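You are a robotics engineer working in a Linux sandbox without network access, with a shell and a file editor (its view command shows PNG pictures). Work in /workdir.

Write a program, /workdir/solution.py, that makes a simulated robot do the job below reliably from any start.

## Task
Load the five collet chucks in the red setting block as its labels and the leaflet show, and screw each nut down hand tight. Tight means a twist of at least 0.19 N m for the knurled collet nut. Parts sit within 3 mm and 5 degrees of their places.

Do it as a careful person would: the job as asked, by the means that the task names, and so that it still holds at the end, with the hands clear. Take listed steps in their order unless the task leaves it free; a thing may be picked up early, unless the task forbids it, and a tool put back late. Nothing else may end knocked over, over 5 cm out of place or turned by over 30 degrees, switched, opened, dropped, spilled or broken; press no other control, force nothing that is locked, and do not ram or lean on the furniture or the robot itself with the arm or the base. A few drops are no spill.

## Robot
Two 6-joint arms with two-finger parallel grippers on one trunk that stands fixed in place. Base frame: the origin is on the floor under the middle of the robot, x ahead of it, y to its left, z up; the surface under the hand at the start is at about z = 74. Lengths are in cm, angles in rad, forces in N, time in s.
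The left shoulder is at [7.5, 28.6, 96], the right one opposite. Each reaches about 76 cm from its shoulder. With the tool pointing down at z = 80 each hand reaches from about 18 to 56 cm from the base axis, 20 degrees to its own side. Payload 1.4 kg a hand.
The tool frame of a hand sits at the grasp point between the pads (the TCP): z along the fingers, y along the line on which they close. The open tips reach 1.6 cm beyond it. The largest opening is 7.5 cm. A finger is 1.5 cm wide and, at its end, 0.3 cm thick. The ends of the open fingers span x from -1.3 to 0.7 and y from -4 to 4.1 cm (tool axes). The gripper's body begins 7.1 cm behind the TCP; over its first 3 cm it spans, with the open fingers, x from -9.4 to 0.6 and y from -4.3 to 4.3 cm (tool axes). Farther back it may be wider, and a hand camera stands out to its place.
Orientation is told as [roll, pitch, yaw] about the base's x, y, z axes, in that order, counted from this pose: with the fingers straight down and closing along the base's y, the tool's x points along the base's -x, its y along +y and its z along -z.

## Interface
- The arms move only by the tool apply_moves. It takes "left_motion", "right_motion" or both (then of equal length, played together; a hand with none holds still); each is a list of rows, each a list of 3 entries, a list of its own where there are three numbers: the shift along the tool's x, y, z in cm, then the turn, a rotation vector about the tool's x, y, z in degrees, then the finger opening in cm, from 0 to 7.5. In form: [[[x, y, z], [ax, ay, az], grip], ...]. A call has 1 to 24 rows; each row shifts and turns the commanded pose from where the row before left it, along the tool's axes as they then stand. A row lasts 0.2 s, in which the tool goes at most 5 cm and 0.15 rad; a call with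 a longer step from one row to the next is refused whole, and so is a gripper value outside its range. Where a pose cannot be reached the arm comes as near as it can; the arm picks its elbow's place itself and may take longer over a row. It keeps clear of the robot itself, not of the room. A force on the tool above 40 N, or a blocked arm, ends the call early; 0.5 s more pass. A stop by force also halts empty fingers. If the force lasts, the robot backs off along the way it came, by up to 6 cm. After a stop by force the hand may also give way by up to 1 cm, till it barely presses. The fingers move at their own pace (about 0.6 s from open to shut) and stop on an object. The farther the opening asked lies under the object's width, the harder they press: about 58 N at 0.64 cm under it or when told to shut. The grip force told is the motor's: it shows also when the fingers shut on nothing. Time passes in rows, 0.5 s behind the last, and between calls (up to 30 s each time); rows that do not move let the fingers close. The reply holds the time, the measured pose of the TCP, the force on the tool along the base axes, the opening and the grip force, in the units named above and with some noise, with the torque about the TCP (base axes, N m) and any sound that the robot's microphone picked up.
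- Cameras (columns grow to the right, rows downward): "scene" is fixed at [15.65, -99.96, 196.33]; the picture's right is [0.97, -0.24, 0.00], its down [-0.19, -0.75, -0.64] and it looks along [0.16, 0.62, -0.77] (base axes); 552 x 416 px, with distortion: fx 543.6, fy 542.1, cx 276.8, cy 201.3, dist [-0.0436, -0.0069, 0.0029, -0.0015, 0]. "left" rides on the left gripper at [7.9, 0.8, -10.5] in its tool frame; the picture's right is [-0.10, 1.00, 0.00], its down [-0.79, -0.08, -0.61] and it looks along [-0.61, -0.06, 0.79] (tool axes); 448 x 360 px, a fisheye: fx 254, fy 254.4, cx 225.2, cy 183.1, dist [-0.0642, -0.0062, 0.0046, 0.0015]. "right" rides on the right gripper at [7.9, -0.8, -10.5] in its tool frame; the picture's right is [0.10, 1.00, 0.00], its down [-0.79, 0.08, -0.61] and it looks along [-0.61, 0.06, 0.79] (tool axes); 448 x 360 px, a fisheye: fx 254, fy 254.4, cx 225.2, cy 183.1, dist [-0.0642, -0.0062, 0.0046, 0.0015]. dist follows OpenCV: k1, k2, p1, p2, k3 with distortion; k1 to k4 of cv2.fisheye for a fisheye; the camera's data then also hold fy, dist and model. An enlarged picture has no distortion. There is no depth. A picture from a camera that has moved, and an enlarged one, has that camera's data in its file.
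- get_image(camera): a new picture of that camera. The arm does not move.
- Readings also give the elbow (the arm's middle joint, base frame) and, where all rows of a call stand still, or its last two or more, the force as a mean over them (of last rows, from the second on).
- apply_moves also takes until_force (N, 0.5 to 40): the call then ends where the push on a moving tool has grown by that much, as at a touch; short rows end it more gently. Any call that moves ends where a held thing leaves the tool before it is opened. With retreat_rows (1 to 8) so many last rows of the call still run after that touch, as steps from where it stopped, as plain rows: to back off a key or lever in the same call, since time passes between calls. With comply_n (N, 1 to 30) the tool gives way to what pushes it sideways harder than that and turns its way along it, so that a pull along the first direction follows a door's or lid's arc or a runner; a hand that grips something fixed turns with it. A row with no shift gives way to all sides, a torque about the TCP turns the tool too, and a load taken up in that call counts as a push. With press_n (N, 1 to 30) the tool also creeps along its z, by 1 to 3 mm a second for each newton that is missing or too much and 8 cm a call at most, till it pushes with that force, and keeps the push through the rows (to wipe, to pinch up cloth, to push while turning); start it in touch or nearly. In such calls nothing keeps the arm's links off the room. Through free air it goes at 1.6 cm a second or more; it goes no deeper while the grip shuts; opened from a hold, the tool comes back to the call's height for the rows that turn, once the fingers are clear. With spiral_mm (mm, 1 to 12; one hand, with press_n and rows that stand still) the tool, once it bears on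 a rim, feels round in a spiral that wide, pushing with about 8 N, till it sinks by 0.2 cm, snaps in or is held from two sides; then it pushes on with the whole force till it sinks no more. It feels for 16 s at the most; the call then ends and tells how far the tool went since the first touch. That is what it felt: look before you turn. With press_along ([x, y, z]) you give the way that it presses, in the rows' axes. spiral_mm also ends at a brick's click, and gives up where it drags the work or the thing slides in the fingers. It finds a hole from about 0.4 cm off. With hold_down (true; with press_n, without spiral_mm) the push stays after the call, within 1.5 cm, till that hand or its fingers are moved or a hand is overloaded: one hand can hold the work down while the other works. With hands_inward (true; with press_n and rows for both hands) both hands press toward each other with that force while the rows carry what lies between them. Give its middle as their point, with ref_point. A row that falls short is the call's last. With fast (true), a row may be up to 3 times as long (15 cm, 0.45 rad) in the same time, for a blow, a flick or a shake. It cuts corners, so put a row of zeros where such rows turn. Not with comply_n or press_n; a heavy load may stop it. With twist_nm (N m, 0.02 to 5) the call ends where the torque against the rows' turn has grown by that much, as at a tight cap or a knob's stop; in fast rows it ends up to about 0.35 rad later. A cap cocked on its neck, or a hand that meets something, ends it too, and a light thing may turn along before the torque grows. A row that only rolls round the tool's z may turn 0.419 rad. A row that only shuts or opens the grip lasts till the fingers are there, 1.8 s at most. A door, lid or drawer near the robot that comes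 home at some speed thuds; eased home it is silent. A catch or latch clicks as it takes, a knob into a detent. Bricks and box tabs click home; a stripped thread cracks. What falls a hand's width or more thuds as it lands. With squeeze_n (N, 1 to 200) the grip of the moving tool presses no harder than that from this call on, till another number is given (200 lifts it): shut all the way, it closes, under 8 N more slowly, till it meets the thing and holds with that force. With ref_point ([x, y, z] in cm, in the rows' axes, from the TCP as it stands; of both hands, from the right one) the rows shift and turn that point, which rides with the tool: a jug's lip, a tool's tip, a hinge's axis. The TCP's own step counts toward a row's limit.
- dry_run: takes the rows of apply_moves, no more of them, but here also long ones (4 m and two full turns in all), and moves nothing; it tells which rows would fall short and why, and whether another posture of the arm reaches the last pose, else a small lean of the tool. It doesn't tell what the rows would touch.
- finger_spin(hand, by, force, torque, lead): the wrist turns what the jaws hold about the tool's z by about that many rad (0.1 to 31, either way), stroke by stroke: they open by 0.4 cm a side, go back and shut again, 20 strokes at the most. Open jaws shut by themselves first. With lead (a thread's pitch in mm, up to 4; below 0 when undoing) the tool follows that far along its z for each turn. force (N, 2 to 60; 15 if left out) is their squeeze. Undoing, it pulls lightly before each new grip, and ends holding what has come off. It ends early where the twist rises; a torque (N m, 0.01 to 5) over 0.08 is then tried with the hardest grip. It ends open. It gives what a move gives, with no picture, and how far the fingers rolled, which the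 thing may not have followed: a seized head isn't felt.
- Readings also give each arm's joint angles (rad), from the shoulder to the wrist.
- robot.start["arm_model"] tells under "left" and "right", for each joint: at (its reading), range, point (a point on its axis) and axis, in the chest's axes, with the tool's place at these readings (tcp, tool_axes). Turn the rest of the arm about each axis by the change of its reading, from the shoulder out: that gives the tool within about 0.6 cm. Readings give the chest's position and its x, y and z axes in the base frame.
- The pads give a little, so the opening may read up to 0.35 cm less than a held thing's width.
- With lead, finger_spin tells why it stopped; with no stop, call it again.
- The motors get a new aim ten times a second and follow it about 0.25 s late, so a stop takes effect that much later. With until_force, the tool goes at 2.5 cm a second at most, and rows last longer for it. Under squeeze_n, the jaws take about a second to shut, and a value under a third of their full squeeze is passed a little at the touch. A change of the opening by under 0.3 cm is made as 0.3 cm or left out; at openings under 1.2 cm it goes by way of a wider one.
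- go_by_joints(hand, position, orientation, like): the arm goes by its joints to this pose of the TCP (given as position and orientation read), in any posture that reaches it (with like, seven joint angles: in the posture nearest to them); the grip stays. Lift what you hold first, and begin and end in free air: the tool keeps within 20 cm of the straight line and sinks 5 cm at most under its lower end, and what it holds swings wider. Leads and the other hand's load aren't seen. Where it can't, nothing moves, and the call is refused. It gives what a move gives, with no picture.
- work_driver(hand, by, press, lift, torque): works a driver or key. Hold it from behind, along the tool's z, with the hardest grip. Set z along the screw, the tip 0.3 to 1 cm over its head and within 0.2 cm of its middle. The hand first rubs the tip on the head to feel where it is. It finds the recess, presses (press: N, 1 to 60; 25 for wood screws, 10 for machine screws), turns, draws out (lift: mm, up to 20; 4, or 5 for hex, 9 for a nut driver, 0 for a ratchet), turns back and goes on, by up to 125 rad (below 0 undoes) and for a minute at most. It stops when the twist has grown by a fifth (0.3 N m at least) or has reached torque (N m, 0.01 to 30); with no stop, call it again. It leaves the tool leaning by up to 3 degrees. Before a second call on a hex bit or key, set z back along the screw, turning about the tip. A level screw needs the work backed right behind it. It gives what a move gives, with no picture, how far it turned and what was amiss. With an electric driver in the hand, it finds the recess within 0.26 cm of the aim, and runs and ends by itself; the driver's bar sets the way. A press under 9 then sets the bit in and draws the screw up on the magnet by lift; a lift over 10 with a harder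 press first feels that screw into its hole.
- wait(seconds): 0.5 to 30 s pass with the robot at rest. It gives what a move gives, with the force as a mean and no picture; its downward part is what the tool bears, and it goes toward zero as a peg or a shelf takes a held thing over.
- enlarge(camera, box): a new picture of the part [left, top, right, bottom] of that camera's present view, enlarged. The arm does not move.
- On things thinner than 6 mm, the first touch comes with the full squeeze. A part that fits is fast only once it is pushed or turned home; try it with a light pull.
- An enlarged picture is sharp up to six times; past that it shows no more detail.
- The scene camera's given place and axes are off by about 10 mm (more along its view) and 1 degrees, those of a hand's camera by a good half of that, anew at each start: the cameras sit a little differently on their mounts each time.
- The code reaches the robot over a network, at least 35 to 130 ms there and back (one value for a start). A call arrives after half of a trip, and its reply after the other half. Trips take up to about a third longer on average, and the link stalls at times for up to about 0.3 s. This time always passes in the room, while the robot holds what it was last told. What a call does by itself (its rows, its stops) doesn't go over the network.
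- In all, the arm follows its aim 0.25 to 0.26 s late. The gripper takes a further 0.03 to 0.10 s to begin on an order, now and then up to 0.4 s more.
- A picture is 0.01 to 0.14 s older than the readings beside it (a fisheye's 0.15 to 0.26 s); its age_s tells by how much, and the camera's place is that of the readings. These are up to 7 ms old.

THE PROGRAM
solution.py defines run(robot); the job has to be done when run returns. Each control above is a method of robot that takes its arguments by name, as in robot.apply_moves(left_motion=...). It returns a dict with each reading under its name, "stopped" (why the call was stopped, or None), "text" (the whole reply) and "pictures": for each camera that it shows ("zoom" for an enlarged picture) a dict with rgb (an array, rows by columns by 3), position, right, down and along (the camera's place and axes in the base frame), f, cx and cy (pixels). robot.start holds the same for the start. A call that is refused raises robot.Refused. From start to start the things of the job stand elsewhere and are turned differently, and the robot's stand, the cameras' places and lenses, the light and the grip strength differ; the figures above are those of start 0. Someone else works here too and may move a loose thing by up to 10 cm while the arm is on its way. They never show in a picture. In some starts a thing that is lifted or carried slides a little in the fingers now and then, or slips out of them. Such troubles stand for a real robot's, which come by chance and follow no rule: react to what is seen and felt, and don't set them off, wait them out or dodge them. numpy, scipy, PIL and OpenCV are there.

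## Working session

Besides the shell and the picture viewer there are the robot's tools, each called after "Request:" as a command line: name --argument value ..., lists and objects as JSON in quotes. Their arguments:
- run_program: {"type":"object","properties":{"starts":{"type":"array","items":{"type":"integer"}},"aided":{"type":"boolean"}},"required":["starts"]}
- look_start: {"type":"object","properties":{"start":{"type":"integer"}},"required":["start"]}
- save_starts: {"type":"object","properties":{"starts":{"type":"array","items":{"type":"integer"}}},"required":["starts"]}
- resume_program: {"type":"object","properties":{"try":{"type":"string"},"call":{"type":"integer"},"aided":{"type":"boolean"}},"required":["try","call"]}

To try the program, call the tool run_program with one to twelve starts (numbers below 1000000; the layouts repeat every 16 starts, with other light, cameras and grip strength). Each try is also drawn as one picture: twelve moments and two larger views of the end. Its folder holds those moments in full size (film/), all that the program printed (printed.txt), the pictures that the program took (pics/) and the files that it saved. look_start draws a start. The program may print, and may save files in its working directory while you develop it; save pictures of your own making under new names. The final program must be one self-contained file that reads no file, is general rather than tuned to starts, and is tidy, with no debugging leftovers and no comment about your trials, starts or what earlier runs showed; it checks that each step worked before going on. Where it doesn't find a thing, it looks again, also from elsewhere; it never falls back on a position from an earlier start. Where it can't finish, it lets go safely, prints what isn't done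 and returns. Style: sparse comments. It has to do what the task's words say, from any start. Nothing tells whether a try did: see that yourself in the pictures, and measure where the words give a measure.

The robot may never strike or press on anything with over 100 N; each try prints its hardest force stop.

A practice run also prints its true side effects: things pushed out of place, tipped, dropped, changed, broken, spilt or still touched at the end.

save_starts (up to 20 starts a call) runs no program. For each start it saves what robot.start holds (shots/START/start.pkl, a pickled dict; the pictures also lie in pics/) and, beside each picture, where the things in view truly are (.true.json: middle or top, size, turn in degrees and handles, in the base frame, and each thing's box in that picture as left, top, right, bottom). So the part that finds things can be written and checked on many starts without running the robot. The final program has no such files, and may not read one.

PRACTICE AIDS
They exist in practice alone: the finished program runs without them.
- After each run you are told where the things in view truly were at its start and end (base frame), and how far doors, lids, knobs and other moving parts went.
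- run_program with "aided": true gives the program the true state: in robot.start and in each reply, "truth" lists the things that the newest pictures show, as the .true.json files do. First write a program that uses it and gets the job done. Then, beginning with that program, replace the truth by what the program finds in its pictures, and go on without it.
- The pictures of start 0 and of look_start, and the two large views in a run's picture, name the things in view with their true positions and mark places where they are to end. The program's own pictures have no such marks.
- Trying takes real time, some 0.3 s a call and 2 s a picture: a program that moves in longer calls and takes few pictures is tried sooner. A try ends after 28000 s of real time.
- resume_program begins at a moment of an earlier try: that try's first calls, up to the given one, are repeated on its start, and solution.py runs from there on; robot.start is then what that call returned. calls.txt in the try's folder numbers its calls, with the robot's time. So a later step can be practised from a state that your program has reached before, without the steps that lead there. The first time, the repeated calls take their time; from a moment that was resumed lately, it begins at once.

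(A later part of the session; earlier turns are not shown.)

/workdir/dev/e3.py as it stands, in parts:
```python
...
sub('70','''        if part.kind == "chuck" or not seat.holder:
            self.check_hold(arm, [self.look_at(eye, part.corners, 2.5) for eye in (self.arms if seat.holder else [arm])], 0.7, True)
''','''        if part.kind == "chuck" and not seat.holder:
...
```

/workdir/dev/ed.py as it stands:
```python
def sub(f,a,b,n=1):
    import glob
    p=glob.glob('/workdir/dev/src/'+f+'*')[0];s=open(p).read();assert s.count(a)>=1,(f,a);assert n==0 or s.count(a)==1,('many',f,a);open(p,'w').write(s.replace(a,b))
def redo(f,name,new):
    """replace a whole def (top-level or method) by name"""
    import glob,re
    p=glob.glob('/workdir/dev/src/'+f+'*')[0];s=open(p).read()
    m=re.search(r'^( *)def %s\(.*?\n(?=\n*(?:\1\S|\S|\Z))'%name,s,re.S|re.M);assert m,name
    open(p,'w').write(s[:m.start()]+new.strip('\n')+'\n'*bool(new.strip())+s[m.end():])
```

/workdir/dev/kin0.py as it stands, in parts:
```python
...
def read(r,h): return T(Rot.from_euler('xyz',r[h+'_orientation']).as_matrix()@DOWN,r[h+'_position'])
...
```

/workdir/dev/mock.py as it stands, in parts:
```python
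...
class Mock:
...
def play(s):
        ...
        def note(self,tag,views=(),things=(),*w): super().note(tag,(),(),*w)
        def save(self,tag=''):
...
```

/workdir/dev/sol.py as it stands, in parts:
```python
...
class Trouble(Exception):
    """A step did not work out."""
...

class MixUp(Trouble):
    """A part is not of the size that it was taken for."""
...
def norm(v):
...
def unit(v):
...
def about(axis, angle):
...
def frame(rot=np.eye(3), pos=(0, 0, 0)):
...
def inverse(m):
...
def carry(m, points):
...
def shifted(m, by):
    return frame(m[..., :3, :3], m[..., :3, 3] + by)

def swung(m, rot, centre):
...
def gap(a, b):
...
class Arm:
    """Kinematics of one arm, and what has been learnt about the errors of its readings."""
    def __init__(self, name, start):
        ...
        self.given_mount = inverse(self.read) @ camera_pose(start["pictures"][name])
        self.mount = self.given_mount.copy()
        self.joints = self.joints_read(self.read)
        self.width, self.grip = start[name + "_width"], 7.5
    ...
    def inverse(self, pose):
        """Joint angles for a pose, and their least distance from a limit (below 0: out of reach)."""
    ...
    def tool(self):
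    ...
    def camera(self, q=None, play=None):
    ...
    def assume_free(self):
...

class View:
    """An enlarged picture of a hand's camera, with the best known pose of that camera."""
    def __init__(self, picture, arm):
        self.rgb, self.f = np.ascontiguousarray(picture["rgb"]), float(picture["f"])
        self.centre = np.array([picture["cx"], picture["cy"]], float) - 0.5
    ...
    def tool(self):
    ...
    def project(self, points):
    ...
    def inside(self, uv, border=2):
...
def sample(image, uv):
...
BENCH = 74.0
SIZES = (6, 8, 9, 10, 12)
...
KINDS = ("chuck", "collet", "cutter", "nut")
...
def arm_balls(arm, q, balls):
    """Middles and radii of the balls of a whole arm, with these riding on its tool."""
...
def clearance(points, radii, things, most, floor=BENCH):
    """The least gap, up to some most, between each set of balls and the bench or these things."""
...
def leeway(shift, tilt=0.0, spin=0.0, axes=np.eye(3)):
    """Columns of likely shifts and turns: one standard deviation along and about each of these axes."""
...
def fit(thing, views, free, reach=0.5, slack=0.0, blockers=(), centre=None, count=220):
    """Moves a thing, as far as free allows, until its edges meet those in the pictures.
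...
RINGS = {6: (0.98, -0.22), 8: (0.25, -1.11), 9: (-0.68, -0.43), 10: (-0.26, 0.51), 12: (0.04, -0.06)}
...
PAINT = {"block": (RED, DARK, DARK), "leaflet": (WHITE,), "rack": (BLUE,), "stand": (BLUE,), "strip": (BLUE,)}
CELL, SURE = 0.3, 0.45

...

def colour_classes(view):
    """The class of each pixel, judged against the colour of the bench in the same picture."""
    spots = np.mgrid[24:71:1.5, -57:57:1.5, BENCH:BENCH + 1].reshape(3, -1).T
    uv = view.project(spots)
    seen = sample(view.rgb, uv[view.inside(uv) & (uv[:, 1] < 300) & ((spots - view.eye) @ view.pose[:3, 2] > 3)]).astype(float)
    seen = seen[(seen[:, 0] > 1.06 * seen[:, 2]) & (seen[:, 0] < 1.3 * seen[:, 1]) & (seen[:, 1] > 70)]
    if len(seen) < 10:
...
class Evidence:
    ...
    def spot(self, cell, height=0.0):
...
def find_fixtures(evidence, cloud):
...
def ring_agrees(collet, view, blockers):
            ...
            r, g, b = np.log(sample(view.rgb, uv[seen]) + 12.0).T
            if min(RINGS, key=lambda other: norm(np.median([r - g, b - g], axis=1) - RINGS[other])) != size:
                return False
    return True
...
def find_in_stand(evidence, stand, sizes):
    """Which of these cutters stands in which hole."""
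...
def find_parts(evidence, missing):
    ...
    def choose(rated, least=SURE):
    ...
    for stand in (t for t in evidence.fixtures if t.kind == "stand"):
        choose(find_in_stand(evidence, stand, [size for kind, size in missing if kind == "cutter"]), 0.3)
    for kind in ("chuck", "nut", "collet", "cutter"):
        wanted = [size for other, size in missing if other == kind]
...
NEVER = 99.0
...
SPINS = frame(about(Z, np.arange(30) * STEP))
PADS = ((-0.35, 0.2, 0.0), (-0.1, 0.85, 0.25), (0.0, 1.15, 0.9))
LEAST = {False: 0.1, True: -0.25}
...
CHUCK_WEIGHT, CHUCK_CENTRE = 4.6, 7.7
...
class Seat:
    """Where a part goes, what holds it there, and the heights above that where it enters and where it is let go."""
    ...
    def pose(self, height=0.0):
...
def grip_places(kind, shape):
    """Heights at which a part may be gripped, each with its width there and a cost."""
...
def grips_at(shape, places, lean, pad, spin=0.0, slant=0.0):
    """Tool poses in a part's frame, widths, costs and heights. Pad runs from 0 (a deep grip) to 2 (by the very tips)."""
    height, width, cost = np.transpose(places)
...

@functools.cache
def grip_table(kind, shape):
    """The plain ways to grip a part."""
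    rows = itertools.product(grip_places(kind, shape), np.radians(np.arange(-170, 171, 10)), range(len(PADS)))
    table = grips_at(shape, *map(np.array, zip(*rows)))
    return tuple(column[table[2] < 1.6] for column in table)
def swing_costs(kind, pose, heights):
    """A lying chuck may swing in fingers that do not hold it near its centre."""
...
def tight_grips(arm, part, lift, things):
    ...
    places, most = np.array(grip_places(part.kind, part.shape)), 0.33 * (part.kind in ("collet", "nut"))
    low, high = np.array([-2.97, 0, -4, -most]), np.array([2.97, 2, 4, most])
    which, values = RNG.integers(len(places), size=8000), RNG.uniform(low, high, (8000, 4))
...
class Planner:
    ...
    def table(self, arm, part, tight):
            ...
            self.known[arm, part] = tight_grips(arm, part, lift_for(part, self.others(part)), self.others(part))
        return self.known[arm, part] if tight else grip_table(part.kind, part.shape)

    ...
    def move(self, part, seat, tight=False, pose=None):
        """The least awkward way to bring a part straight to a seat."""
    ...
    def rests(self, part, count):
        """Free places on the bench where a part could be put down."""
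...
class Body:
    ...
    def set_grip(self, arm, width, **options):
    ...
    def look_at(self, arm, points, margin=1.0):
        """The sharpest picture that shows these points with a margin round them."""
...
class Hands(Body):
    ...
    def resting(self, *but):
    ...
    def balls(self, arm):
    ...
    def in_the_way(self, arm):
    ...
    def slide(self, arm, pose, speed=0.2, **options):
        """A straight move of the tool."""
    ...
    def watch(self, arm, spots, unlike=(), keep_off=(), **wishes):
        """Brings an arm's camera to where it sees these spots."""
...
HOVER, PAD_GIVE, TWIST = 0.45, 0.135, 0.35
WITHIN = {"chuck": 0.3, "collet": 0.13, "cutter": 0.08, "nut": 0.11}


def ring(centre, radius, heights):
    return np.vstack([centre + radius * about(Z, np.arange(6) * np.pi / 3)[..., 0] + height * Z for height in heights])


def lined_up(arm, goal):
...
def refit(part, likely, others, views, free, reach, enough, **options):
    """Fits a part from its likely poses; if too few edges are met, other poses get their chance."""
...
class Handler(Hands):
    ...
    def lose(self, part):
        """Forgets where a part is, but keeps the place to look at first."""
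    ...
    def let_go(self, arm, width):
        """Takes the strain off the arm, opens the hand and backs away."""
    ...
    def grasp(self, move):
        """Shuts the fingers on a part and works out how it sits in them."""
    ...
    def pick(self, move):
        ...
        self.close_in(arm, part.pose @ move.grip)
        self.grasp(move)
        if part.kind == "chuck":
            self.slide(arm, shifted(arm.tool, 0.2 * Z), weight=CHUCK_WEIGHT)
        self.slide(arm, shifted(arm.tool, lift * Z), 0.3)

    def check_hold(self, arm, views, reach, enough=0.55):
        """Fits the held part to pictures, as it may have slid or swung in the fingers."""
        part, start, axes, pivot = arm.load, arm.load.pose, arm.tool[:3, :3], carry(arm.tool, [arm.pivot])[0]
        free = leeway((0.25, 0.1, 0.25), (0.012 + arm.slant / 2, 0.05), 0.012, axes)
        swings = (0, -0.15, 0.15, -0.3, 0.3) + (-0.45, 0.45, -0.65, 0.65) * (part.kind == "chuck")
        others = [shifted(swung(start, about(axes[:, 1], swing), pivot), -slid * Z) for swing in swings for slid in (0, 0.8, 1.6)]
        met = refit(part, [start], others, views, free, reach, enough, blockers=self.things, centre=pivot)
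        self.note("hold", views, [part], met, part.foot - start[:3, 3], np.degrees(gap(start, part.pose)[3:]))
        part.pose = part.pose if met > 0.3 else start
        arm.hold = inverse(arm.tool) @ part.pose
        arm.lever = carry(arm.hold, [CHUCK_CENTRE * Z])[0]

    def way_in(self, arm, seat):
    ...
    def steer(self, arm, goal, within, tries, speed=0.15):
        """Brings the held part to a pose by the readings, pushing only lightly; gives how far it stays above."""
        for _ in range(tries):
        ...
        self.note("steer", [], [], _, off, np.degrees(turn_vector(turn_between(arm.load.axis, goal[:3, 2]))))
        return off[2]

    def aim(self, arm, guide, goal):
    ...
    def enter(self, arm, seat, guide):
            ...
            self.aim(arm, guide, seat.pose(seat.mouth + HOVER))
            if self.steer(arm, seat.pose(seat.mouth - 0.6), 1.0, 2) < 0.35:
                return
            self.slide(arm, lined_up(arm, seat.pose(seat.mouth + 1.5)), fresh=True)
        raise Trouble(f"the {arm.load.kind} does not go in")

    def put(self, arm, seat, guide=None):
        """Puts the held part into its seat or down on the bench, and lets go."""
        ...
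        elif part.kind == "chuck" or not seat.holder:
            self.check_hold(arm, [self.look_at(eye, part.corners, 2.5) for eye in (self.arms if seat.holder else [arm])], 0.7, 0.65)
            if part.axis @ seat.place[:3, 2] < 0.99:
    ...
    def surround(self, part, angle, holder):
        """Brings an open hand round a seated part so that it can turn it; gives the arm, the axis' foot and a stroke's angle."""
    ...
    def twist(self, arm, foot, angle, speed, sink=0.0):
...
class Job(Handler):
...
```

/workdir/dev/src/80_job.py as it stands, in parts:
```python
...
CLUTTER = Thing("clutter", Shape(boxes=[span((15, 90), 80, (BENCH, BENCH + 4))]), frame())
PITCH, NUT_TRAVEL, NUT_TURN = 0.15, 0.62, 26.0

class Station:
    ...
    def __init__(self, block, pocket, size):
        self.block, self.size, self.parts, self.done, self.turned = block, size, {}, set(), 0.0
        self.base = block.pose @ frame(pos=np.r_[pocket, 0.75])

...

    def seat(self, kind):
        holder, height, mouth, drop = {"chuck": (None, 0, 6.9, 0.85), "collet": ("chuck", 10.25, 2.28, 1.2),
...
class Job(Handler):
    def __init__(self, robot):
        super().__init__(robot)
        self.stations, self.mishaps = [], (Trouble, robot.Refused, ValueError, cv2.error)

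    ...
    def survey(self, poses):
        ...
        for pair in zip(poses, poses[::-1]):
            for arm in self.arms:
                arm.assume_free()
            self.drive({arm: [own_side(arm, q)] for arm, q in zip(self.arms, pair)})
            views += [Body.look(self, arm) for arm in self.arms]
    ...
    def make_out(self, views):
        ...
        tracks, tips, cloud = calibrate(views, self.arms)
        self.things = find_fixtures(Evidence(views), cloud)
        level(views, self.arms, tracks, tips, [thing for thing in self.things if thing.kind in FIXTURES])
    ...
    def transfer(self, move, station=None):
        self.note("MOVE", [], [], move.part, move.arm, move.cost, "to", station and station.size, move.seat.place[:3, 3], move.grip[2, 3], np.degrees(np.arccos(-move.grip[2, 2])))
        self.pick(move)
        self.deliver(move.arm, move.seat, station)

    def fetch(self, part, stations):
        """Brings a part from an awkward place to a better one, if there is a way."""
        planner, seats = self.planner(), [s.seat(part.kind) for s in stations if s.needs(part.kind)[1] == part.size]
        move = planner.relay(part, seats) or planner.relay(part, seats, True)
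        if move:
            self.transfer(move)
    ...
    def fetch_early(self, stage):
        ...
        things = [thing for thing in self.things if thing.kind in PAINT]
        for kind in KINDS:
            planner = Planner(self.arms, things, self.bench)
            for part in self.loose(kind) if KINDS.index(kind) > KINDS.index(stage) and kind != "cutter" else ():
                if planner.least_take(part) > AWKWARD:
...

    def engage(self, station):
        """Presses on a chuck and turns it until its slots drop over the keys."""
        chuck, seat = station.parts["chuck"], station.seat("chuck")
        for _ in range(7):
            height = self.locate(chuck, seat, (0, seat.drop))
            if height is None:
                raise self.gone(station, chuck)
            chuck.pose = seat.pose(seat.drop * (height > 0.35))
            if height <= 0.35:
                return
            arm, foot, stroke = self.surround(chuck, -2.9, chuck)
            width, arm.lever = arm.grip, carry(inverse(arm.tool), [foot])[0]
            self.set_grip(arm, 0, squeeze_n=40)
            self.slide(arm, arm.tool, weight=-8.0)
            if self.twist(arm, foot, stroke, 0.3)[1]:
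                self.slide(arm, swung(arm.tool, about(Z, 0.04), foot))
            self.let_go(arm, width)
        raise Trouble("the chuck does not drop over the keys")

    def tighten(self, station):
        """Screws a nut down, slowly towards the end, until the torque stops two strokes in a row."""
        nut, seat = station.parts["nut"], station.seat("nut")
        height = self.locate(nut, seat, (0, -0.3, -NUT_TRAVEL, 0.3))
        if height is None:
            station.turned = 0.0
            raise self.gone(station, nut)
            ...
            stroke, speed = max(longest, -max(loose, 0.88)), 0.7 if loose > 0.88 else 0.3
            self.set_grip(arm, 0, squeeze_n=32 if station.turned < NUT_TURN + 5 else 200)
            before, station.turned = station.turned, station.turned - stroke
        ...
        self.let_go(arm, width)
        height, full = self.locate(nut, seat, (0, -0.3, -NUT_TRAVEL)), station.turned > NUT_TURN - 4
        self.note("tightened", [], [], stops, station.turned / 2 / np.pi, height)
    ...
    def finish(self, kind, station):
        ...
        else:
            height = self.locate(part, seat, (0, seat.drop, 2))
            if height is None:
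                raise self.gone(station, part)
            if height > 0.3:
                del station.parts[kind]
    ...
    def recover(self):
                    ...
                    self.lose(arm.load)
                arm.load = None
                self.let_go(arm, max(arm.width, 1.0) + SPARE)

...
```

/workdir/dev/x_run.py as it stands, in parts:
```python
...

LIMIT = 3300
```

View /tmp/a.png

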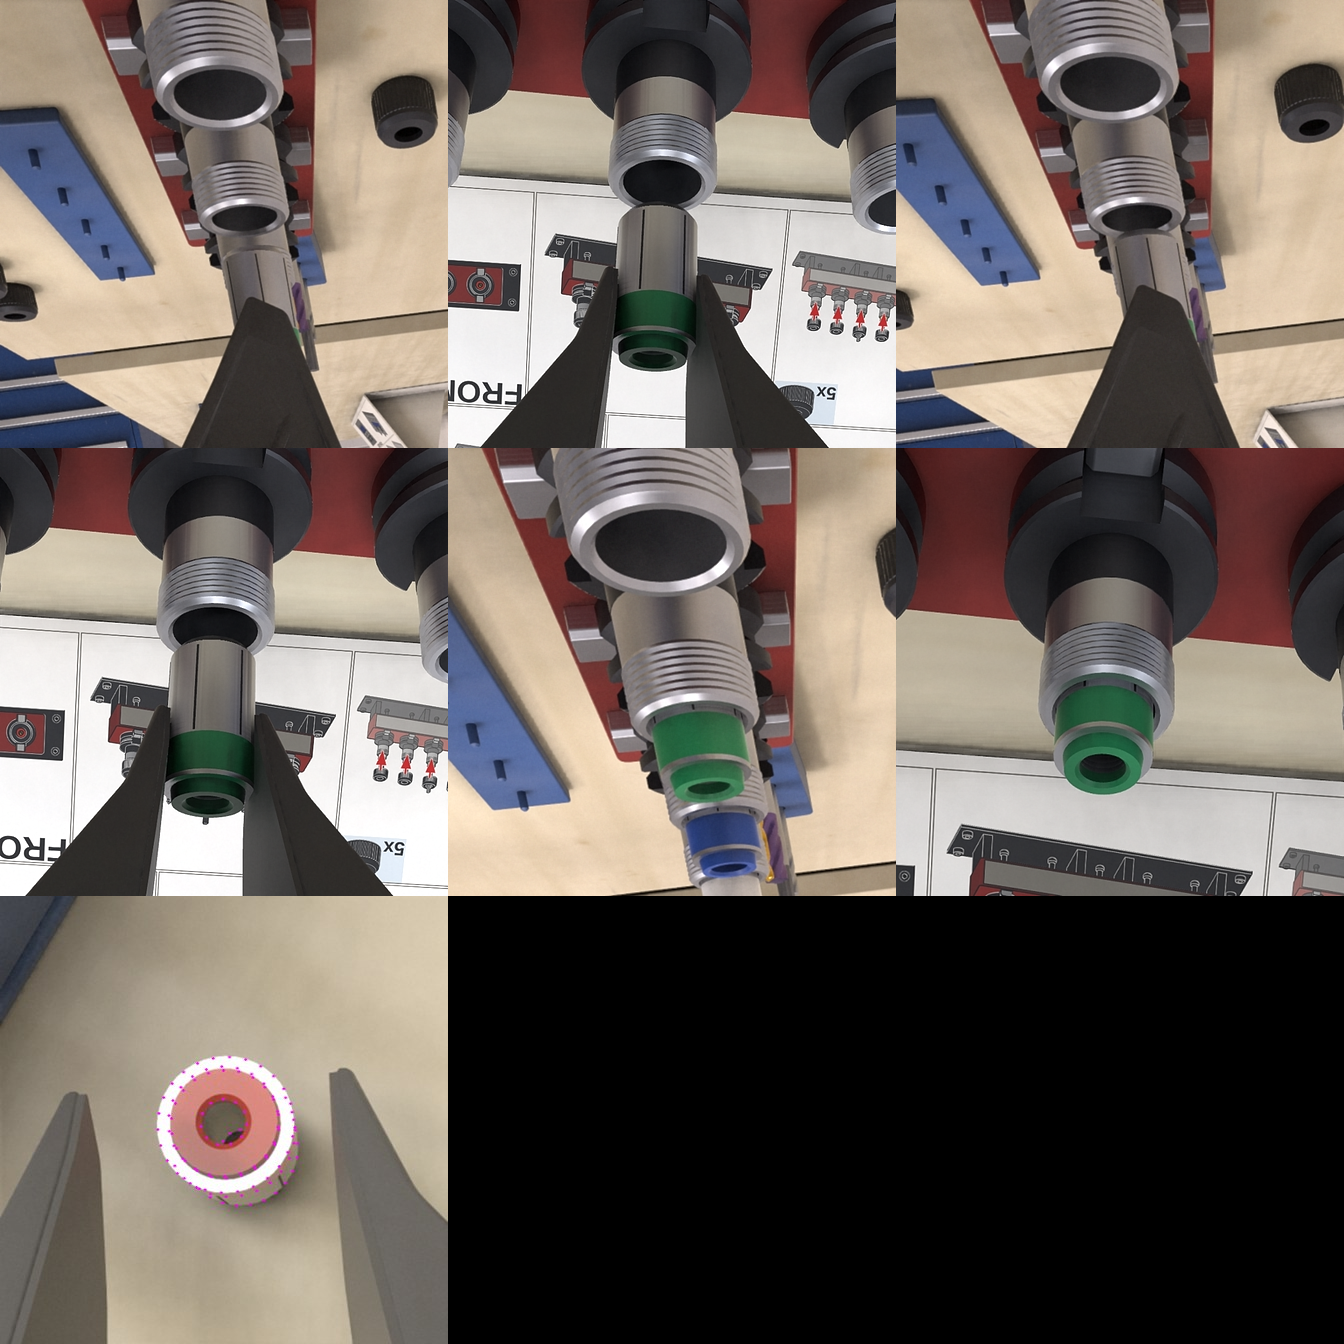

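```bash
cd /workdir/dev; cat > q.py <<'E'
from ed import *
# white balance
sub('10','''        self.mount = self.given_mount.copy()
''','''        self.mount, self.gains = self.given_mount.copy(), np.ones(3)
''')
sub('20','''class View:''','''def tinted(rgb, gains):
    return np.ascontiguousarray(np.clip(np.rint(rgb * gains), 0, 255), np.uint8)


class View:''')
sub('20','np.ascontiguousarray(picture["rgb"]), float','tinted(picture["rgb"], arm.gains), float')
sub('40','''def colour_classes(view):
    """The class of each pixel, judged against the colour of the bench in the same picture."""
    spots = np.mgrid[24:71:1.5, -57:57:1.5, BENCH:BENCH + 1].reshape(3, -1).T
    uv = view.project(spots)
    seen = sample(view.rgb, uv[view.inside(uv) & (uv[:, 1] < 300) & ((spots - view.eye) @ view.pose[:3, 2] > 3)]).astype(float)
''','''def bench_colours(view):
    spots = np.mgrid[24:71:1.5, -57:57:1.5, BENCH:BENCH + 1].reshape(3, -1).T
    uv = view.project(spots)
    return sample(view.rgb, uv[view.inside(uv) & (uv[:, 1] < 300) & ((spots - view.eye) @ view.pose[:3, 2] > 3)]).astype(float)


def balance(views, arm):
    """Takes a camera's colour cast out, so that the bench shows as pale wood."""
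    own = [view for view in views if view.arm is arm]
    seen = np.vstack([bench_colours(view) for view in own]) + 1
    tints = seen / seen[:, 1:2]
    pale = (abs(np.log(tints)) < 0.35).all(1) & (seen[:, 1] > max(90, np.median(seen[:, 1])))
    gains = PALE_WOOD / np.median(tints[pale], axis=0) if pale.sum() > 50 else np.ones(3)
    arm.gains = arm.gains * gains
    for view in own:
        view.rgb = tinted(view.rgb, gains)


def colour_classes(view):
    """The class of each pixel, judged against the colour of the bench in the same picture."""
    seen = bench_colours(view)
''')
sub('40','CELL, SURE = 0.3, 0.45','PALE_WOOD = np.array([1.09, 1.0, 0.87])\nCELL, SURE = 0.3, 0.45')
sub('80','''        self.things = find_fixtures(''','''        for arm in self.arms:
            balance(views, arm)
        self.things = find_fixtures(''')
sub('40','''            if min(RINGS, key=lambda other: norm(np.median([r - g, b - g], axis=1) - RINGS[other])) != size:
''','''            tint = np.median([r - g, b - g], axis=1)
            if all(min(RINGS, key=lambda other: norm(glare * tint - RINGS[other])) != size for glare in (1, 2)):
''')
sub('40','''        choose(find_in_stand(evidence, stand, [size for kind, size in missing if kind == "cutter"]), 0.3)
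''','''        sizes = [size for kind, size in missing if kind == "cutter"]
        choose(find_in_stand(evidence, stand, sizes), 0.3 if len(sizes) == len(SIZES) else SURE)
''')
# locate
sub('70','''WITHIN = {"chuck": 0.3, "collet": 0.13, "cutter": 0.08, "nut": 0.11}
''','''WITHIN = {"chuck": 0.3, "collet": 0.13, "cutter": 0.08, "nut": 0.11}
WELL_MET = {"chuck": 0.55, "collet": 0.65, "cutter": 0.72, "nut": 0.55}
# Heights at which a part may sit on its holder, each with its likely tilt and a handicap.
PERCHES = {"chuck": [(0, 0.006, 0), (0.75, 0.012, 0), (0.68, 0.035, 0)], "collet": [(0, 0.012, 0), (1.2, 0.012, 0.08), (2, 0.03, 0.08)],
           "cutter": [(0, 0.012, 0), (0.8, 0.012, 0.08)], "nut": [(height, 0.012, 0) for height in (0.3, 0, -0.3, -0.62)]}
HOME = 0.4
''')
redo('70','locate','''
    def locate(self, part, seat):
        """Looks at a part on its holder with both cameras; gives its height above the seat, or None if it is not there."""
        height, blockers = None, self.resting(part)
        for again in range(3):
            views = [self.look_at(arm, part.at(seat.pose()).corners, 1.5) for arm in self.arms]
            known = fit(seat.holder, views, leeway(0), 0.45, 0.25, self.things)
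            trials = [part.at(seat.pose(perch[0])) for perch in PERCHES[part.kind]]
            for trial, (_, tilt, handicap) in zip(trials, PERCHES[part.kind]):
                trial.rating = fit(trial, views, leeway((0.08, 0.08, 0.1), tilt), 0.4, blockers=blockers) - handicap
            best = max(trials, key=lambda trial: trial.rating)
            self.note("locate", views, [best, seat.holder], known, best.rating, best.foot - seat.place[:3, 3], best.axis, [t.rating for t in trials])
            if best.rating > 0.42:
                height = best.foot[2] - seat.place[2, 3]
                part.pose = seat.pose(height)
                if height < HOME or part.kind in ("chuck", "nut"):
                    break
            if again < 2:
                spots = ring(part.middle, part.shape.radius + 0.3, (0.5, 1.5))
                self.watch(self.arms[again], spots, [view.eye for view in views], steep=0.5)
        return height
''')
redo('70','check_hold','''
    def check_hold(self, arm, views, reach, strict=False):
        """Fits the held part to pictures, as it may have slid or swung in the fingers."""
        part, start, axes, pivot = arm.load, arm.load.pose, arm.tool[:3, :3], carry(arm.tool, [arm.pivot])[0]
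        free = leeway((0.25, 0.1, 0.25), (0.012 + arm.slant / 2, 0.05), 0.012, axes)
        most, sight = 8 if part.kind == "chuck" else 2, unit(part.middle - arm.camera()[:3, 3])
        others = [shifted(swung(start, about(axes[:, 1], 0.15 * swing), pivot), -slid * Z)
                  for swing in range(-most, most + 1) for slid in (0, 0.8, 1.6) if abs(swing) < 5 or not slid]
        others += [shifted(start, by * sight) for by in (-1.5, -0.7, 0.7, 1.5) if len(views) > 1]
        met = refit(part, [start], others, views, free, reach, WELL_MET[part.kind] + 0.1 * strict, blockers=self.things, centre=pivot)
        self.note("hold", views, [part], met, part.foot - start[:3, 3], np.degrees(gap(start, part.pose)[3:]))
        part.pose = part.pose if met > 0.3 else start
        arm.hold = inverse(arm.tool) @ part.pose
        arm.lever = carry(arm.hold, [CHUCK_CENTRE * Z])[0]
''')
sub('70','[arm])], 0.7, 0.65)','[arm])], 0.7, True)')
sub('70','''pushing only lightly; gives how far it stays above."""''','''pushing only lightly; gives what it stays off by."""''')
sub('70','        return off[2]\n','        return off\n')
sub('70','''            if self.steer(arm, seat.pose(seat.mouth - 0.6), 1.0, 2) < 0.35:
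''','''            off = self.steer(arm, seat.pose(seat.mouth - 0.6), 1.0, 2)
            if off[2] < 0.35 and norm(off[:2]) < (1.5 if arm.load.kind == "chuck" else 0.5):
''')
sub('70','''raise Trouble(f"the {arm.load.kind} does not go in")''','''raise Jam(f"the {arm.load.kind} does not go in")''')
sub('00','''class MixUp(''','''class Jam(Trouble):
    """A part does not enter its seat."""


class MixUp(''')
# high lift
sub('70','''        self.slide(arm, shifted(arm.tool, lift * Z), 0.3)

''','''        self.slide(arm, shifted(arm.tool, lift * Z), 0.3)
        if swing_costs(part.kind, part.pose, move.height):
            self.hoist(arm)

    def hoist(self, arm):
        """Lifts a chuck till it has room to swing down in the fingers, and sees how it hangs."""
        way = shifted(arm.tool, np.outer(np.arange(1, 10), Z))
        q, room = arm.inverse(way)
        free = np.cumprod((room > 0.03) & (clearance(*arm_balls(arm, q, self.balls(arm)), self.in_the_way(arm), 1.0) > 0)).sum()
        if free:
            self.slide(arm, way[free - 1], 0.4)
        self.check_hold(arm, [self.look_at(arm, arm.load.corners, 2.5)], 0.7)

''')
sub('00','''    return frame(m[..., :3, :3], m[..., :3, 3] + by)''','''    return frame(m[..., :3, :3], m[..., :3, 3] + by)''')
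# recover
sub('80','''                arm.load = None
                self.let_go(''','''                arm.load, arm.weight = None, 0.0
                arm.assume_free()
                self.let_go(''')
redo('80','engage','''
    def engage(self, station):
        """Presses on a chuck and turns it until its slots drop over the keys; if it catches on one, it is rocked."""
        chuck, seat, angle = station.parts["chuck"], station.seat("chuck"), -2.9
        for attempt in range(8):
            height = self.locate(chuck, seat)
            if height is None:
                raise self.gone(station, chuck)
            chuck.pose = seat.pose(seat.drop * (height > HOME))
            if height <= HOME and (attempt or "chuck" not in station.doubted):
                return
            arm, foot, stroke = self.surround(chuck, angle, chuck)
            width, arm.lever = arm.grip, carry(inverse(arm.tool), [foot])[0]
            self.set_grip(arm, 0, squeeze_n=40)
            self.slide(arm, arm.tool, weight=-PRESS)
            top = arm.tool[2, 3]
            turned, caught = self.twist(arm, foot, stroke, 0.3)
            for rock in np.clip(turned, -0.35, 0.35) * np.array([-1, 1, -1]) if caught and abs(turned) > 0.1 else ():
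                if arm.tool[2, 3] > top - 0.65:
                    self.slide(arm, arm.tool, weight=-PRESS)
                    self.twist(arm, foot, rock, 0.1)
            angle = -angle if caught else angle
            self.let_go(arm, width)
        raise Trouble("the chuck does not drop over the keys")
''')
sub('80','PITCH, NUT_TRAVEL, NUT_TURN = 0.15, 0.62, 26.0','PITCH, NUT_TRAVEL, NUT_TURN, PRESS = 0.15, 0.62, 26.0, 5.5')
sub('80','''        self.block, self.size, self.parts, self.done, self.turned = block, size, {}, set(), 0.0
''','''        self.block, self.size, self.parts, self.turned = block, size, {}, 0.0
        self.done, self.doubted = set(), set()
''')
sub('80','self.locate(nut, seat, (0, -0.3, -NUT_TRAVEL, 0.3))','self.locate(nut, seat)')
sub('80','self.locate(nut, seat, (0, -0.3, -NUT_TRAVEL))','self.locate(nut, seat)')
sub('80','self.locate(part, seat, (0, seat.drop, 2))','self.locate(part, seat)')
sub('80','if height > 0.3:','if height > HOME:')
sub('80','squeeze_n=32 if station.turned < NUT_TURN + 5 else 200','squeeze_n=32 if loose > 0.88 else 200')
sub('80','''        self.pick(move)
        self.deliver(move.arm, move.seat, station)
''','''        self.pick(move)
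        try:
            self.deliver(move.arm, move.seat, station)
        except Jam:
            if station:
                station.doubt(KINDS[KINDS.index(move.part.kind) - 1])
            raise
''')
sub('80','''    def seat(self, kind):''','''    def doubt(self, kind):
        """Has a finished step checked once more."""
        if kind in self.done - self.doubted:
            self.done.remove(kind)
            self.doubted.add(kind)

    def seat(self, kind):''')
redo('80','load','''
    def step(self, kind, stations):
        """Does the next thing that a step of the leaflet needs; tells whether a pocket is through with it."""
        if any(arm.load or arm.grip == 0 for arm in self.arms):
            self.recover()
        begun = [station for station in stations if kind in station.parts]
        if begun:
            self.finish(kind, begun[0])
        elif kind not in self.prepared:
            self.fetch_early(kind)
            self.prepared.add(kind)
        else:
            self.place_next(kind, stations)
        return bool(begun)

    def load(self):
        """Does each step of the leaflet at all five pockets before the next one."""
        failures = 0
        for _ in range(200):
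            kind = next((kind for kind in KINDS for station in self.stations if kind not in station.done), None)
            if not kind:
                return
            try:
                if self.step(kind, [station for station in self.stations if kind not in station.done]):
                    failures = self.whim = 0
            except self.mishaps as trouble:
                self.note("TROUBLE", [], [], trouble)
                for part in self.loose(trouble.kind) if isinstance(trouble, MixUp) else ():
                    self.lose(part)
                failures += 3 if isinstance(trouble, NotFound) else 1
                self.whim = 0.5 * (failures - 1)
                if failures > 2:
                    self.prepared.add(kind)
                if failures > 8:
                    raise Trouble(trouble) from None
            self.save()
        raise Trouble("the parts cannot all be put in")
''')
sub('80','''            for kind in KINDS:
                self.load(kind)
''','''            self.load()
''')
sub('80','self.stations, self.mishaps = [], (','self.stations, self.prepared = [], set()\n        self.mishaps = (')
E
python3 q.py && python3 build.py && grep -n "self.mishaps = " src/80_job.py; cat mock.py par.sh; sed -n 1,200p src/22_shape.py | grep -n "def at" -A6
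```

```text
35:        self.mishaps = (Trouble, robot.Refused, ValueError, cv2.error)
"""Kinematic stand-in: no physics, no pictures. usage: mock.py S...  (runs /workdir/solution.py on stored worlds)"""
import sys,os,pickle,types,importlib.util,time
os.environ['OMP_NUM_THREADS']=os.environ['OPENBLAS_NUM_THREADS']='1'
import numpy as np
def loadsol(path='/workdir/solution.py'):
    spec=importlib.util.spec_from_file_location('solution',path);m=importlib.util.module_from_spec(spec);sys.modules['solution']=m;spec.loader.exec_module(m);del sys.modules['solution'];return m
class Refused(Exception):pass
class Mock:
    Refused=Refused
    def __init__(s,m):
        s.m=m;s.start=pickle.load(open('/workdir/shots/0/start.pkl','rb'));arms=[m.Arm(h,s.start) for h in('left','right')]
        s.pose={a.name:a.read.copy() for a in arms};s.w={a.name:a.width for a in arms};s.t=0;s.job=None
        s.mount={a.name:a.given_mount for a in arms};s.twisted=0;s.pics=0;s.tight=set()
    def reply(s,stopped=None):
        r=dict(clock=s.t,stopped=stopped,text='clock')
        for h,p in s.pose.items():
            a=[a for a in s.job.arms if a.name==h][0]
            if a.weight:
                q=a.inverse(a.root@s.m.inverse(a.given_root)@p)[0];p=a.given_root@s.m.inverse(a.root)@a.forward(q+s.m.YIELD*a.weight*a.leverage(q))
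            r[h+'_position']=p[:3,3].tolist();r[h+'_orientation']=s.m.Rotation.from_matrix(p[:3,:3]@s.m.DOWN).as_euler('xyz').tolist();r[h+'_width']=s.w[h]
            r[h+'_ft_force']=[0,0,0];r[h+'_torque']=[0,0,0];r[h+'_grasp_force']=0
        s.last=r;return r
    def wait(s,seconds):s.t+=seconds;return s.reply()
    def apply_moves(s,**k):
        stopped=None
        for h in s.pose:
            rows=k.get(h+'_motion')
            if rows is None:continue
            if not 1<=len(rows)<=24:raise Refused('rows')
            for d,a,g in rows:
                roll=np.hypot(*a[:2])<1e-6
                if np.linalg.norm(d)>5 or np.linalg.norm(a)>np.degrees(.419 if roll else .15) or not 0<=g<=7.5:raise Refused(f'row {d} {a} {g}')
                if k.get('twist_nm')==.35 and any('nut' in t.parts for t in s.job.stations):
                    s.twisted+=np.radians(np.linalg.norm(a))
                    if s.twisted>25:stopped='the torque grew';break
                s.pose[h]=s.pose[h]@s.m.nudge(np.r_[d,np.radians(a)])
            if g>0:s.w[h]=g
            elif len(rows)==1 and 'squeeze_n' in k:
                arm=[a for a in s.job.arms if a.name==h][0];p=arm.tool[:3,3];s.t+=1
                t=min((t for t in s.job.things if len(t.shape.outline)),key=lambda t:s.m.norm(s.m.carry(t.pose,np.outer(np.linspace(.2,.95,12)*t.shape.length,s.m.Z))-p).min()+(.4 if t.kind=='cutter' else 0)-.8*(t.kind=='nut'))
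                s.w[h]=min([g[1] for g in s.m.grip_places(t.kind,t.shape)],key=lambda w:abs(w+s.m.SPARE-s.w[h]))-.135
            n=len(rows)
        s.t+=.2*n+.6;return s.reply(stopped)
    def enlarge(s,camera,box):
        s.t+=.15;r=s.reply();a=[a for a in s.job.arms if a.name==camera][0];c=a.pose_in(r)@s.mount[camera];s.pics+=1
        r['pictures']={'zoom':dict(rgb=np.full((448,448,3),128,np.uint8),f=250,cx=224,cy=224,position=c[:3,3],right=c[:3,0],down=c[:3,1],along=c[:3,2])};return r
def play(s):
    m=loadsol();r=Mock(m);m.fit=lambda *a,**k:.8;m.ring_agrees=lambda *a:True
    os.makedirs(f'/tmp/m/{s}',exist_ok=True);os.chdir(f'/tmp/m/{s}');os.system('rm -f *')
    class J(m.spied(m.Job)):
        def note(self,tag,views=(),things=(),*w): super().note(tag,(),(),*w)
        def save(self,tag=''):
            if self.robot.n<150: super().save(tag)
        def locate(self,part,seat,heights):
            h=super().locate(part,seat,heights)
            if part.kind=='nut' and r.twisted>25:r.twisted=0;h=-m.NUT_TRAVEL;part.pose=seat.pose(h)
            if part.kind=='chuck' and part not in r.tight:r.tight.add(part);h=.85
            return h
        def sweep(self): pass
    j=r.job=J(r);j.things=m.unflat(pickle.load(open(f'/workdir/keep/world{s}.pkl','rb')),{});j.bench=np.load(f'/workdir/keep/bench{s}.npy')
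    j.stations=[m.Station(j.things[0],p,z) for p,z in zip(m.POCKETS,m.SIZES)]
    from util import truth
    T=truth(s);off=np.r_[j.things[2].foot[:2]-[u for u in T if 'purple' in u['name']][0]['centre'][:2],0]
    for u in T:
        if u['name']=='collet chuck' and min(m.norm(t.middle-off-u['centre']) for t in j.things)>2:
            j.things.append(m.new_part('chuck',0,m.lying(m.CHUCK,u['centre']+off,np.radians(u.get('turn',0)),np.radians(90-u['tilt']))))
    t0=time.process_time();j.work();L=open('log.txt').read()
    print(s,'sim %.0f calls %d pics %d cpu %.0f moves %d trouble %d'%(r.t,j.robot.n,r.pics,time.process_time()-t0,L.count('MOVE'),L.count('TROUBLE')),set(l.split('TROUBLE')[1] for l in L.splitlines() if 'TROUBLE' in l),flush=True)
if __name__=='__main__':
    for s in sys.argv[1:]:play(int(s))
#!/bin/bash
# par.sh script.py : runs on layouts 16..31 in two processes
timeout 550 python3 $1 16 17 18 19 20 21 22 23 > /tmp/p1.txt 2>&1 &
timeout 550 python3 $1 24 25 26 27 28 29 30 31 > /tmp/p2.txt 2>&1; wait; cat /tmp/p1.txt /tmp/p2.txt
118:    def at(self, pose):
119-        return Thing(self.kind, self.shape, pose, self.size)
120-
121-    def distance(self, points):
122-        return self.shape.distance((points - self.pose[:3, 3]) @ self.pose[:3, :3])
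123-
124-    def edges(self, eye, spacing):
```

```bash
cd /workdir/dev; cat > q.py <<'E'
from ed import *
sub('70','for height in (0.3, 0, -0.3, -0.62)]','for height in (0, -0.3, -0.62, 0.3)]')
sub('45','PADS = ((-0.35, 0.2, 0.0), (-0.1, 0.85, 0.25), (0.0, 1.15, 0.9))','PADS = ((-0.35, 0.2, 0.0), (-0.1, 0.85, 0.25), (0.0, 1.15, 0.9), (0.05, 1.45, 0.0))')
sub('45','Pad runs from 0 (a deep grip) to 2 (by the very tips)','Pad runs from 0 (a deep grip) to 3 (by the very tips)')
sub('45','''@functools.cache
def grip_table(kind, shape):
    """The plain ways to grip a part."""
    rows = itertools.product(grip_places(kind, shape), np.radians(np.arange(-170, 171, 10)), range(len(PADS)))
''','''def pads_for(part):
    """Only the very tips reach a cutter that lies on the bench."""
    return (3,) if part.kind == "cutter" and not part.upright else (0, 1, 2)


@functools.cache
def grip_table(kind, shape, pads):
    """The plain ways to grip a part."""
    rows = itertools.product(grip_places(kind, shape), np.radians(np.arange(-170, 171, 10)), pads)
''')
sub('45','np.array([-2.97, 0, -4, -most]), np.array([2.97, 2, 4, most])','np.array([-2.97, min(pads_for(part)), -4, -most]), np.array([2.97, max(pads_for(part)), 4, most])')
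sub('45','grip_table(part.kind, part.shape)','grip_table(part.kind, part.shape, pads_for(part))',0)
sub('70','''        self.grasp(move)
''','''        if part.kind == "cutter" and not part.upright:
            self.slide(arm, shifted(arm.tool, -0.7 * Z), 0.1)
        self.grasp(move)
''')
s=open('mock.py').read().replace('def locate(self,part,seat,heights)','def locate(self,part,seat)').replace('super().locate(part,seat,heights)','super().locate(part,seat)');open('mock.py','w').write(s)
E
python3 q.py && python3 build.py; cat > q.py <<'E'
from util import *
import re,sys
class H(Handler):
    def __init__(s): pass
    def note(s,tag,v,t,met,d,r): s.out=(met,d,r)
for run in sys.argv[1:]:
    for l in open(f'/workdir/runs/{run}/log.txt'):
        m=re.search(r'(n\d+_hold) (\S+)',l)
        if not m or float(m[2])>.76: continue
        views,things,allt=unflat(pickle.load(open(f'/workdir/runs/{run}/{m[1]}.pkl','rb')),{})
        p=things[0]
        if p.kind not in('cutter','collet') or float(m[2])>WELL_MET[p.kind]+.03: continue
        arm=[v.arm for v in views if v.arm.load is p][0]
        h=H();h.things=allt;h.check_hold(arm,views,.3)
        if norm(h.out[1])>.15: print(run,m[1],p.kind,p.size,m[2],'->',fmt(h.out[0]),h.out[1],h.out[2],flush=True)
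        else: print('.',end='')
E
(timeout 500 python3 q.py 022_start62 022_start64 022_start65 022_start66 > /tmp/p1.txt 2>&1 &) ; timeout 500 python3 q.py 022_start69 022_start71 022_start73 022_start75 020_start34 020_start41; sleep 5; cat /tmp/p1.txt
```

```text
.022_start69 n133_hold cutter 8 0.67 -> 0.89 [ 0.53  0.14 -0.21] [-0.07 -0.12 -0.03]
022_start69 n135_hold cutter 8 0.66 -> 0.90 [ 0.44  0.12 -0.21] [-0.13  0.29 -0.03]
022_start69 n137_hold cutter 8 0.69 -> 0.91 [ 0.4   0.1  -0.19] [-1.5   0.4   0.02]
022_start69 n139_hold cutter 8 0.66 -> 0.91 [0.28 0.08 0.05] [-1.44  0.81 -0.  ]
022_start69 n141_hold cutter 8 0.61 -> 0.84 [0.32 0.09 0.01] [-1.43  0.87 -0.01]
...022_start69 n149_hold cutter 8 0.59 -> 0.90 [-0.09 -0.03 -0.26] [-5.01  2.59 -0.  ]
022_start69 n151_hold cutter 8 0.69 -> 0.88 [-0.16 -0.04 -0.31] [-5.67  3.02  0.07]
022_start71 n153_hold collet 12 0.63 -> 0.69 [-0.2   0.06  0.17] [-0.73 -0.41 -0.01]
.022_start71 n157_hold collet 12 0.65 -> 0.76 [-0.18  0.05  0.17] [-2.61 -1.21 -0.07]
.020_start41 n088_hold collet 8 0.63 -> 0.68 [ 0.26  0.33 -0.21] [-1.74  1.4   0.02]
...........022_start64 n150_hold cutter 8 0.61 -> 0.80 [ 0.7   0.01 -0.73] [-0.76  0.13  0.01]
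022_start64 n152_hold cutter 8 0.64 -> 0.81 [ 0.82  0.02 -0.8 ] [-0.74 -0.01  0.02]
022_start64 n154_hold cutter 8 0.63 -> 0.80 [ 0.82  0.   -0.8 ] [-0.9  -0.03 -0.  ]
022_start64 n156_hold cutter 8 0.57 -> 0.81 [ 0.82  0.01 -0.75] [-0.76  0.07  0.03]
022_start64 n158_hold cutter 8 0.61 -> 0.83 [ 0.83 -0.01 -0.73] [-1.27 -0.15  0.01]
022_start64 n160_hold cutter 8 0.57 -> 0.87 [ 0.78  0.   -0.79] [-0.83  3.43 -0.04]
022_start64 n162_hold cutter 8 0.59 -> 0.89 [ 0.78 -0.   -0.73] [-0.62  0.51 -0.02]
022_start64 n164_hold cutter 8 0.64 -> 0.86 [ 0.81  0.01 -0.75] [-0.45  0.18  0.01]
022_start64 n166_hold cutter 8 0.57 -> 0.81 [ 0.82 -0.01 -0.78] [-1.01  0.06  0.03]
022_start64 n168_hold cutter 8 0.56 -> 0.87 [ 0.81  0.01 -0.78] [-0.55  0.21  0.01]
022_start64 n170_hold cutter 8 0.60 -> 0.85 [ 0.78  0.02 -0.72] [-0.23  0.51 -0.  ]
022_start64 n172_hold cutter 8 0.65 -> 0.84 [ 0.82  0.04 -0.66] [-0.27 -0.07  0.01]
022_start64 n174_hold cutter 8 0.65 -> 0.84 [ 0.82  0.02 -0.68] [-0.49  0.    0.02]
```

```bash
cd /workdir/dev; cat > t_all.py <<'E'
from util import *
import sys,time
class J(Job):
    def __init__(s,run):
        st=pickle.load(open('/workdir/shots/0/start.pkl','rb'))
        s.arms=[Arm(h,st) for h in('left','right')];s.things=[];s.stations=[];s.hints=[]
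        for a,b in zip(s.arms,state(run)['arms']):
            a.given_mount=b.given_mount;a.mount=b.given_mount.copy()
    def inspect(s,spot): s.looks.append(spot[:2].round())
for run in sys.argv[1:]:
    j=J(run);j.looks=[];V=pic_views(run,3,38,j.arms);t=time.time()
    j.make_out(V);j.find_all(V)
    old=[l for l in open(f'/workdir/runs/{run}/log.txt') if ' found ' in l][0]
    print(run,len(V),[a.gains for a in j.arms],[s.size for s in j.stations],'missing',j.missing(),'| old',old[old.rfind('missing'):].strip(),len(j.looks),'minrating %.2f'%min(t.rating for t in j.things if t.kind in KINDS),flush=True)
E
(timeout 550 python3 t_all.py 022_start{72,62,63,64,65,66} > /tmp/p1.txt 2>&1 &) ; timeout 550 python3 t_all.py 022_start{67,68,69,71,73,75}; sleep 10; cat /tmp/p1.txt
```

```text
022_start67 20 [array([1.04, 1.  , 0.99]), array([1.02, 1.  , 1.  ])] [6, 8, 9, 10, 12] missing [] | old missing ((chuck 0)) 0 minrating 0.56
022_start68 21 [array([1.01, 1.  , 1.02]), array([0.99, 1.  , 1.03])] [6, 8, 9, 10, 12] missing [('chuck', 0)] | old missing ((chuck 0)) 8 minrating 0.42
022_start69 21 [array([1.02, 1.  , 1.01]), array([1.  , 1.  , 1.02])] [6, 8, 9, 10, 12] missing [] | old missing () 0 minrating 0.58
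022_start71 20 [array([1.03, 1.  , 0.97]), array([1.05, 1.  , 0.95])] [6, 8, 9, 10, 12] missing [] | old missing ((chuck 0)) 0 minrating 0.61
022_start73 21 [array([0.99, 1.  , 1.  ]), array([1.04, 1.  , 0.97])] [6, 8, 9, 10, 12] missing [] | old missing () 0 minrating 0.55
022_start75 20 [array([0.99, 1.  , 1.06]), array([1.04, 1.  , 1.03])] [6, 8, 9, 10, 12] missing [] | old missing () 0 minrating 0.54
022_start72 21 [array([1.12, 1.  , 0.91]), array([1.06, 1.  , 0.94])] [6, 8, 9, 10, 12] missing [('nut', 0)] | old missing ((chuck 0) (chuck 0) (chuck 0) (chuck 0) (chuck 0) (nut 0)) 8 minrating 0.55
022_start62 21 [array([1.02, 1.  , 0.99]), array([1.02, 1.  , 0.99])] [6, 8, 9, 10, 12] missing [] | old missing () 0 minrating 0.48
022_start63 21 [array([1.  , 1.  , 1.07]), array([1.  , 1.  , 1.07])] [6, 8, 9, 10, 12] missing [] | old missing () 0 minrating 0.64
022_start64 21 [array([0.95, 1.  , 1.05]), array([0.97, 1.  , 1.04])] [6, 8, 9, 10, 12] missing [] | old missing () 0 minrating 0.51
022_start65 21 [array([1.  , 1.  , 1.07]), array([1.  , 1.  , 1.07])] [6, 8, 9, 10, 12] missing [] | old missing () 0 minrating 0.62
022_start66 21 [array([1.03, 1.  , 1.02]), array([1.04, 1.  , 1.02])] [6, 8, 9, 10, 12] missing [] | old missing () 0 minrating 0.61
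......
```

```bash
cd /workdir/dev; cat > x_test.py <<'E'
def lay_cutters(job, sizes):
    """Practice only: lays cutters on the bench and forgets them."""
    for size in sizes:
        part = next(t for t in job.things if t.kind == "cutter" and t.size == size)
        planner = job.planner()
        move = min((planner.move(part, Seat(shifted(rest.place, 0.7 * Z))) for rest in planner.rests(part, 20)), key=lambda m: m.cost)
        job.note("LAY", [], [], part, move.cost, move.seat.place[:3, 3])
        if move.cost < NEVER:
            job.pick(move)
            job.put(move.arm, move.seat)
            job.lose(part)
    job.hints = job.hints[:1]


_step = Job.step
def step(self, kind, stations):
    if kind == "cutter" and os.getcwd().endswith(("start77", "start81")) and not os.path.exists("laid"):
        open("laid", "w").close()
        lay_cutters(self, (6, 10, 12) if os.getcwd().endswith("77") else (8, 9))
    return _step(self, kind, stations)
Job.step = step
E
sed -i 's/LIMIT = 3300/LIMIT = 3600/' x_run.py; python3 build.py x_test.py; ./par.sh mock.py; mkdir -p /tmp/start77; cat > q.py <<'E'
import mock,os
g=os.getcwd;os.getcwd=lambda:'start77'
mock.play(29)
E
timeout 200 python3 q.py; grep -A3 "LAY" /tmp/m/29/log.txt | cut -c1-150; grep "MOVE cutter" /tmp/m/29/log.txt
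```

```text
All five chucks are loaded and tight.
16 sim 1855 calls 1019 pics 216 cpu 32 moves 21 trouble 0 set()
All five chucks are loaded and tight.
17 sim 1944 calls 1076 pics 224 cpu 37 moves 24 trouble 0 set()
All five chucks are loaded and tight.
18 sim 1953 calls 1098 pics 218 cpu 33 moves 22 trouble 0 set()
All five chucks are loaded and tight.
19 sim 1928 calls 1067 pics 221 cpu 33 moves 23 trouble 0 set()
All five chucks are loaded and tight.
20 sim 1978 calls 1120 pics 224 cpu 29 moves 23 trouble 0 set()
All five chucks are loaded and tight.
21 sim 1963 calls 1108 pics 222 cpu 32 moves 23 trouble 0 set()
All five chucks are loaded and tight.
22 sim 1970 calls 1104 pics 222 cpu 30 moves 23 trouble 0 set()
All five chucks are loaded and tight.
23 sim 1967 calls 1103 pics 223 cpu 28 moves 23 trouble 0 set()
Stopped: a nut is not to be found
Not done: nut for 9 mm
24 sim 1783 calls 1031 pics 207 cpu 31 moves 22 trouble 3 {' a nut is not to be found'}
All five chucks are loaded and tight.
25 sim 1980 calls 1115 pics 225 cpu 37 moves 24 trouble 0 set()
All five chucks are loaded and tight.
26 sim 1942 calls 1043 pics 224 cpu 48 moves 24 trouble 0 set()
All five chucks are loaded and tight.
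27 sim 1905 calls 1036 pics 233 cpu 37 moves 25 trouble 0 set()
All five chucks are loaded and tight.
28 sim 2013 calls 1140 pics 217 cpu 28 moves 22 trouble 0 set()
All five chucks are loaded and tight.
29 sim 1812 calls 983 pics 217 cpu 29 moves 21 trouble 0 set()
All five chucks are loaded and tight.
30 sim 1855 calls 1040 pics 210 cpu 27 moves 20 trouble 0 set()
All five chucks are loaded and tight.
31 sim 1942 calls 1082 pics 214 cpu 25 moves 21 trouble 0 set()
Stopped: a cutter is not to be found
Not done: cutter for 6 mm, cutter for 10 mm, cutter for 12 mm, nut for 6 mm, nut for 8 mm, nut for 9 mm, nut for 10 mm, nut for 12 mm
29 sim 714 calls 470 pics 140 cpu 19 moves 13 trouble 3 {' a cutter is not to be found'}
[363 t551 r14 c14] LAY cutter6@[ 48.7 -31.1  79.1] 1.05 [ 46.45 -47.51  75.  ]
[365 t555 r14 c14] pregrasp 0.80 [0. 0. 0.]
[367 t556 r14 c14] pregrasp 0.80 [0. 0. 0.]
[370 t561 r14 c14] closed 0.46 0.60 [ 0.  0. -0.  0.  0.  0.]
--
[379 t575 r15 c15] LAY cutter10@[ 48.4 -27.1  78.4] 0.93 [ 35.2  -35.11  75.2 ]
[382 t582 r15 c15] pregrasp 0.80 [0. 0. 0.]
[384 t583 r15 c15] pregrasp 0.80 [0. 0. 0.]
[387 t588 r15 c15] closed 0.86 1.00 [ 0.  0.  0. -0. -0.  0.]
--
[395 t601 r16 c16] LAY cutter12@[ 49.  -35.1  78.6] 0.90 [ 45.07 -47.29  75.3 ]
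[403 t615 r16 c16] closed 1.06 1.20 [ 0.  0. -0. -0.  0. -0.]
[406 t622 r16 c16] hold 0.80 [0. 0. 0.] [0. 0. 0.]
[407 t623 r16 c16] steer 0 [ 0.  0. -0.] [-0.   -0.   -0.03]
[418 t642 r17 c17] MOVE cutter9@[ 49.3 -39.1  79.7] right 0.27 to 9 [50.52 -0.2  85.  ] 5.60 30.00
[441 t672 r18 c18] MOVE cutter8@[ 49.7 -43.1  78. ] right 0.55 to 8 [50.51  6.2  85.  ] 5.23 40.00
```

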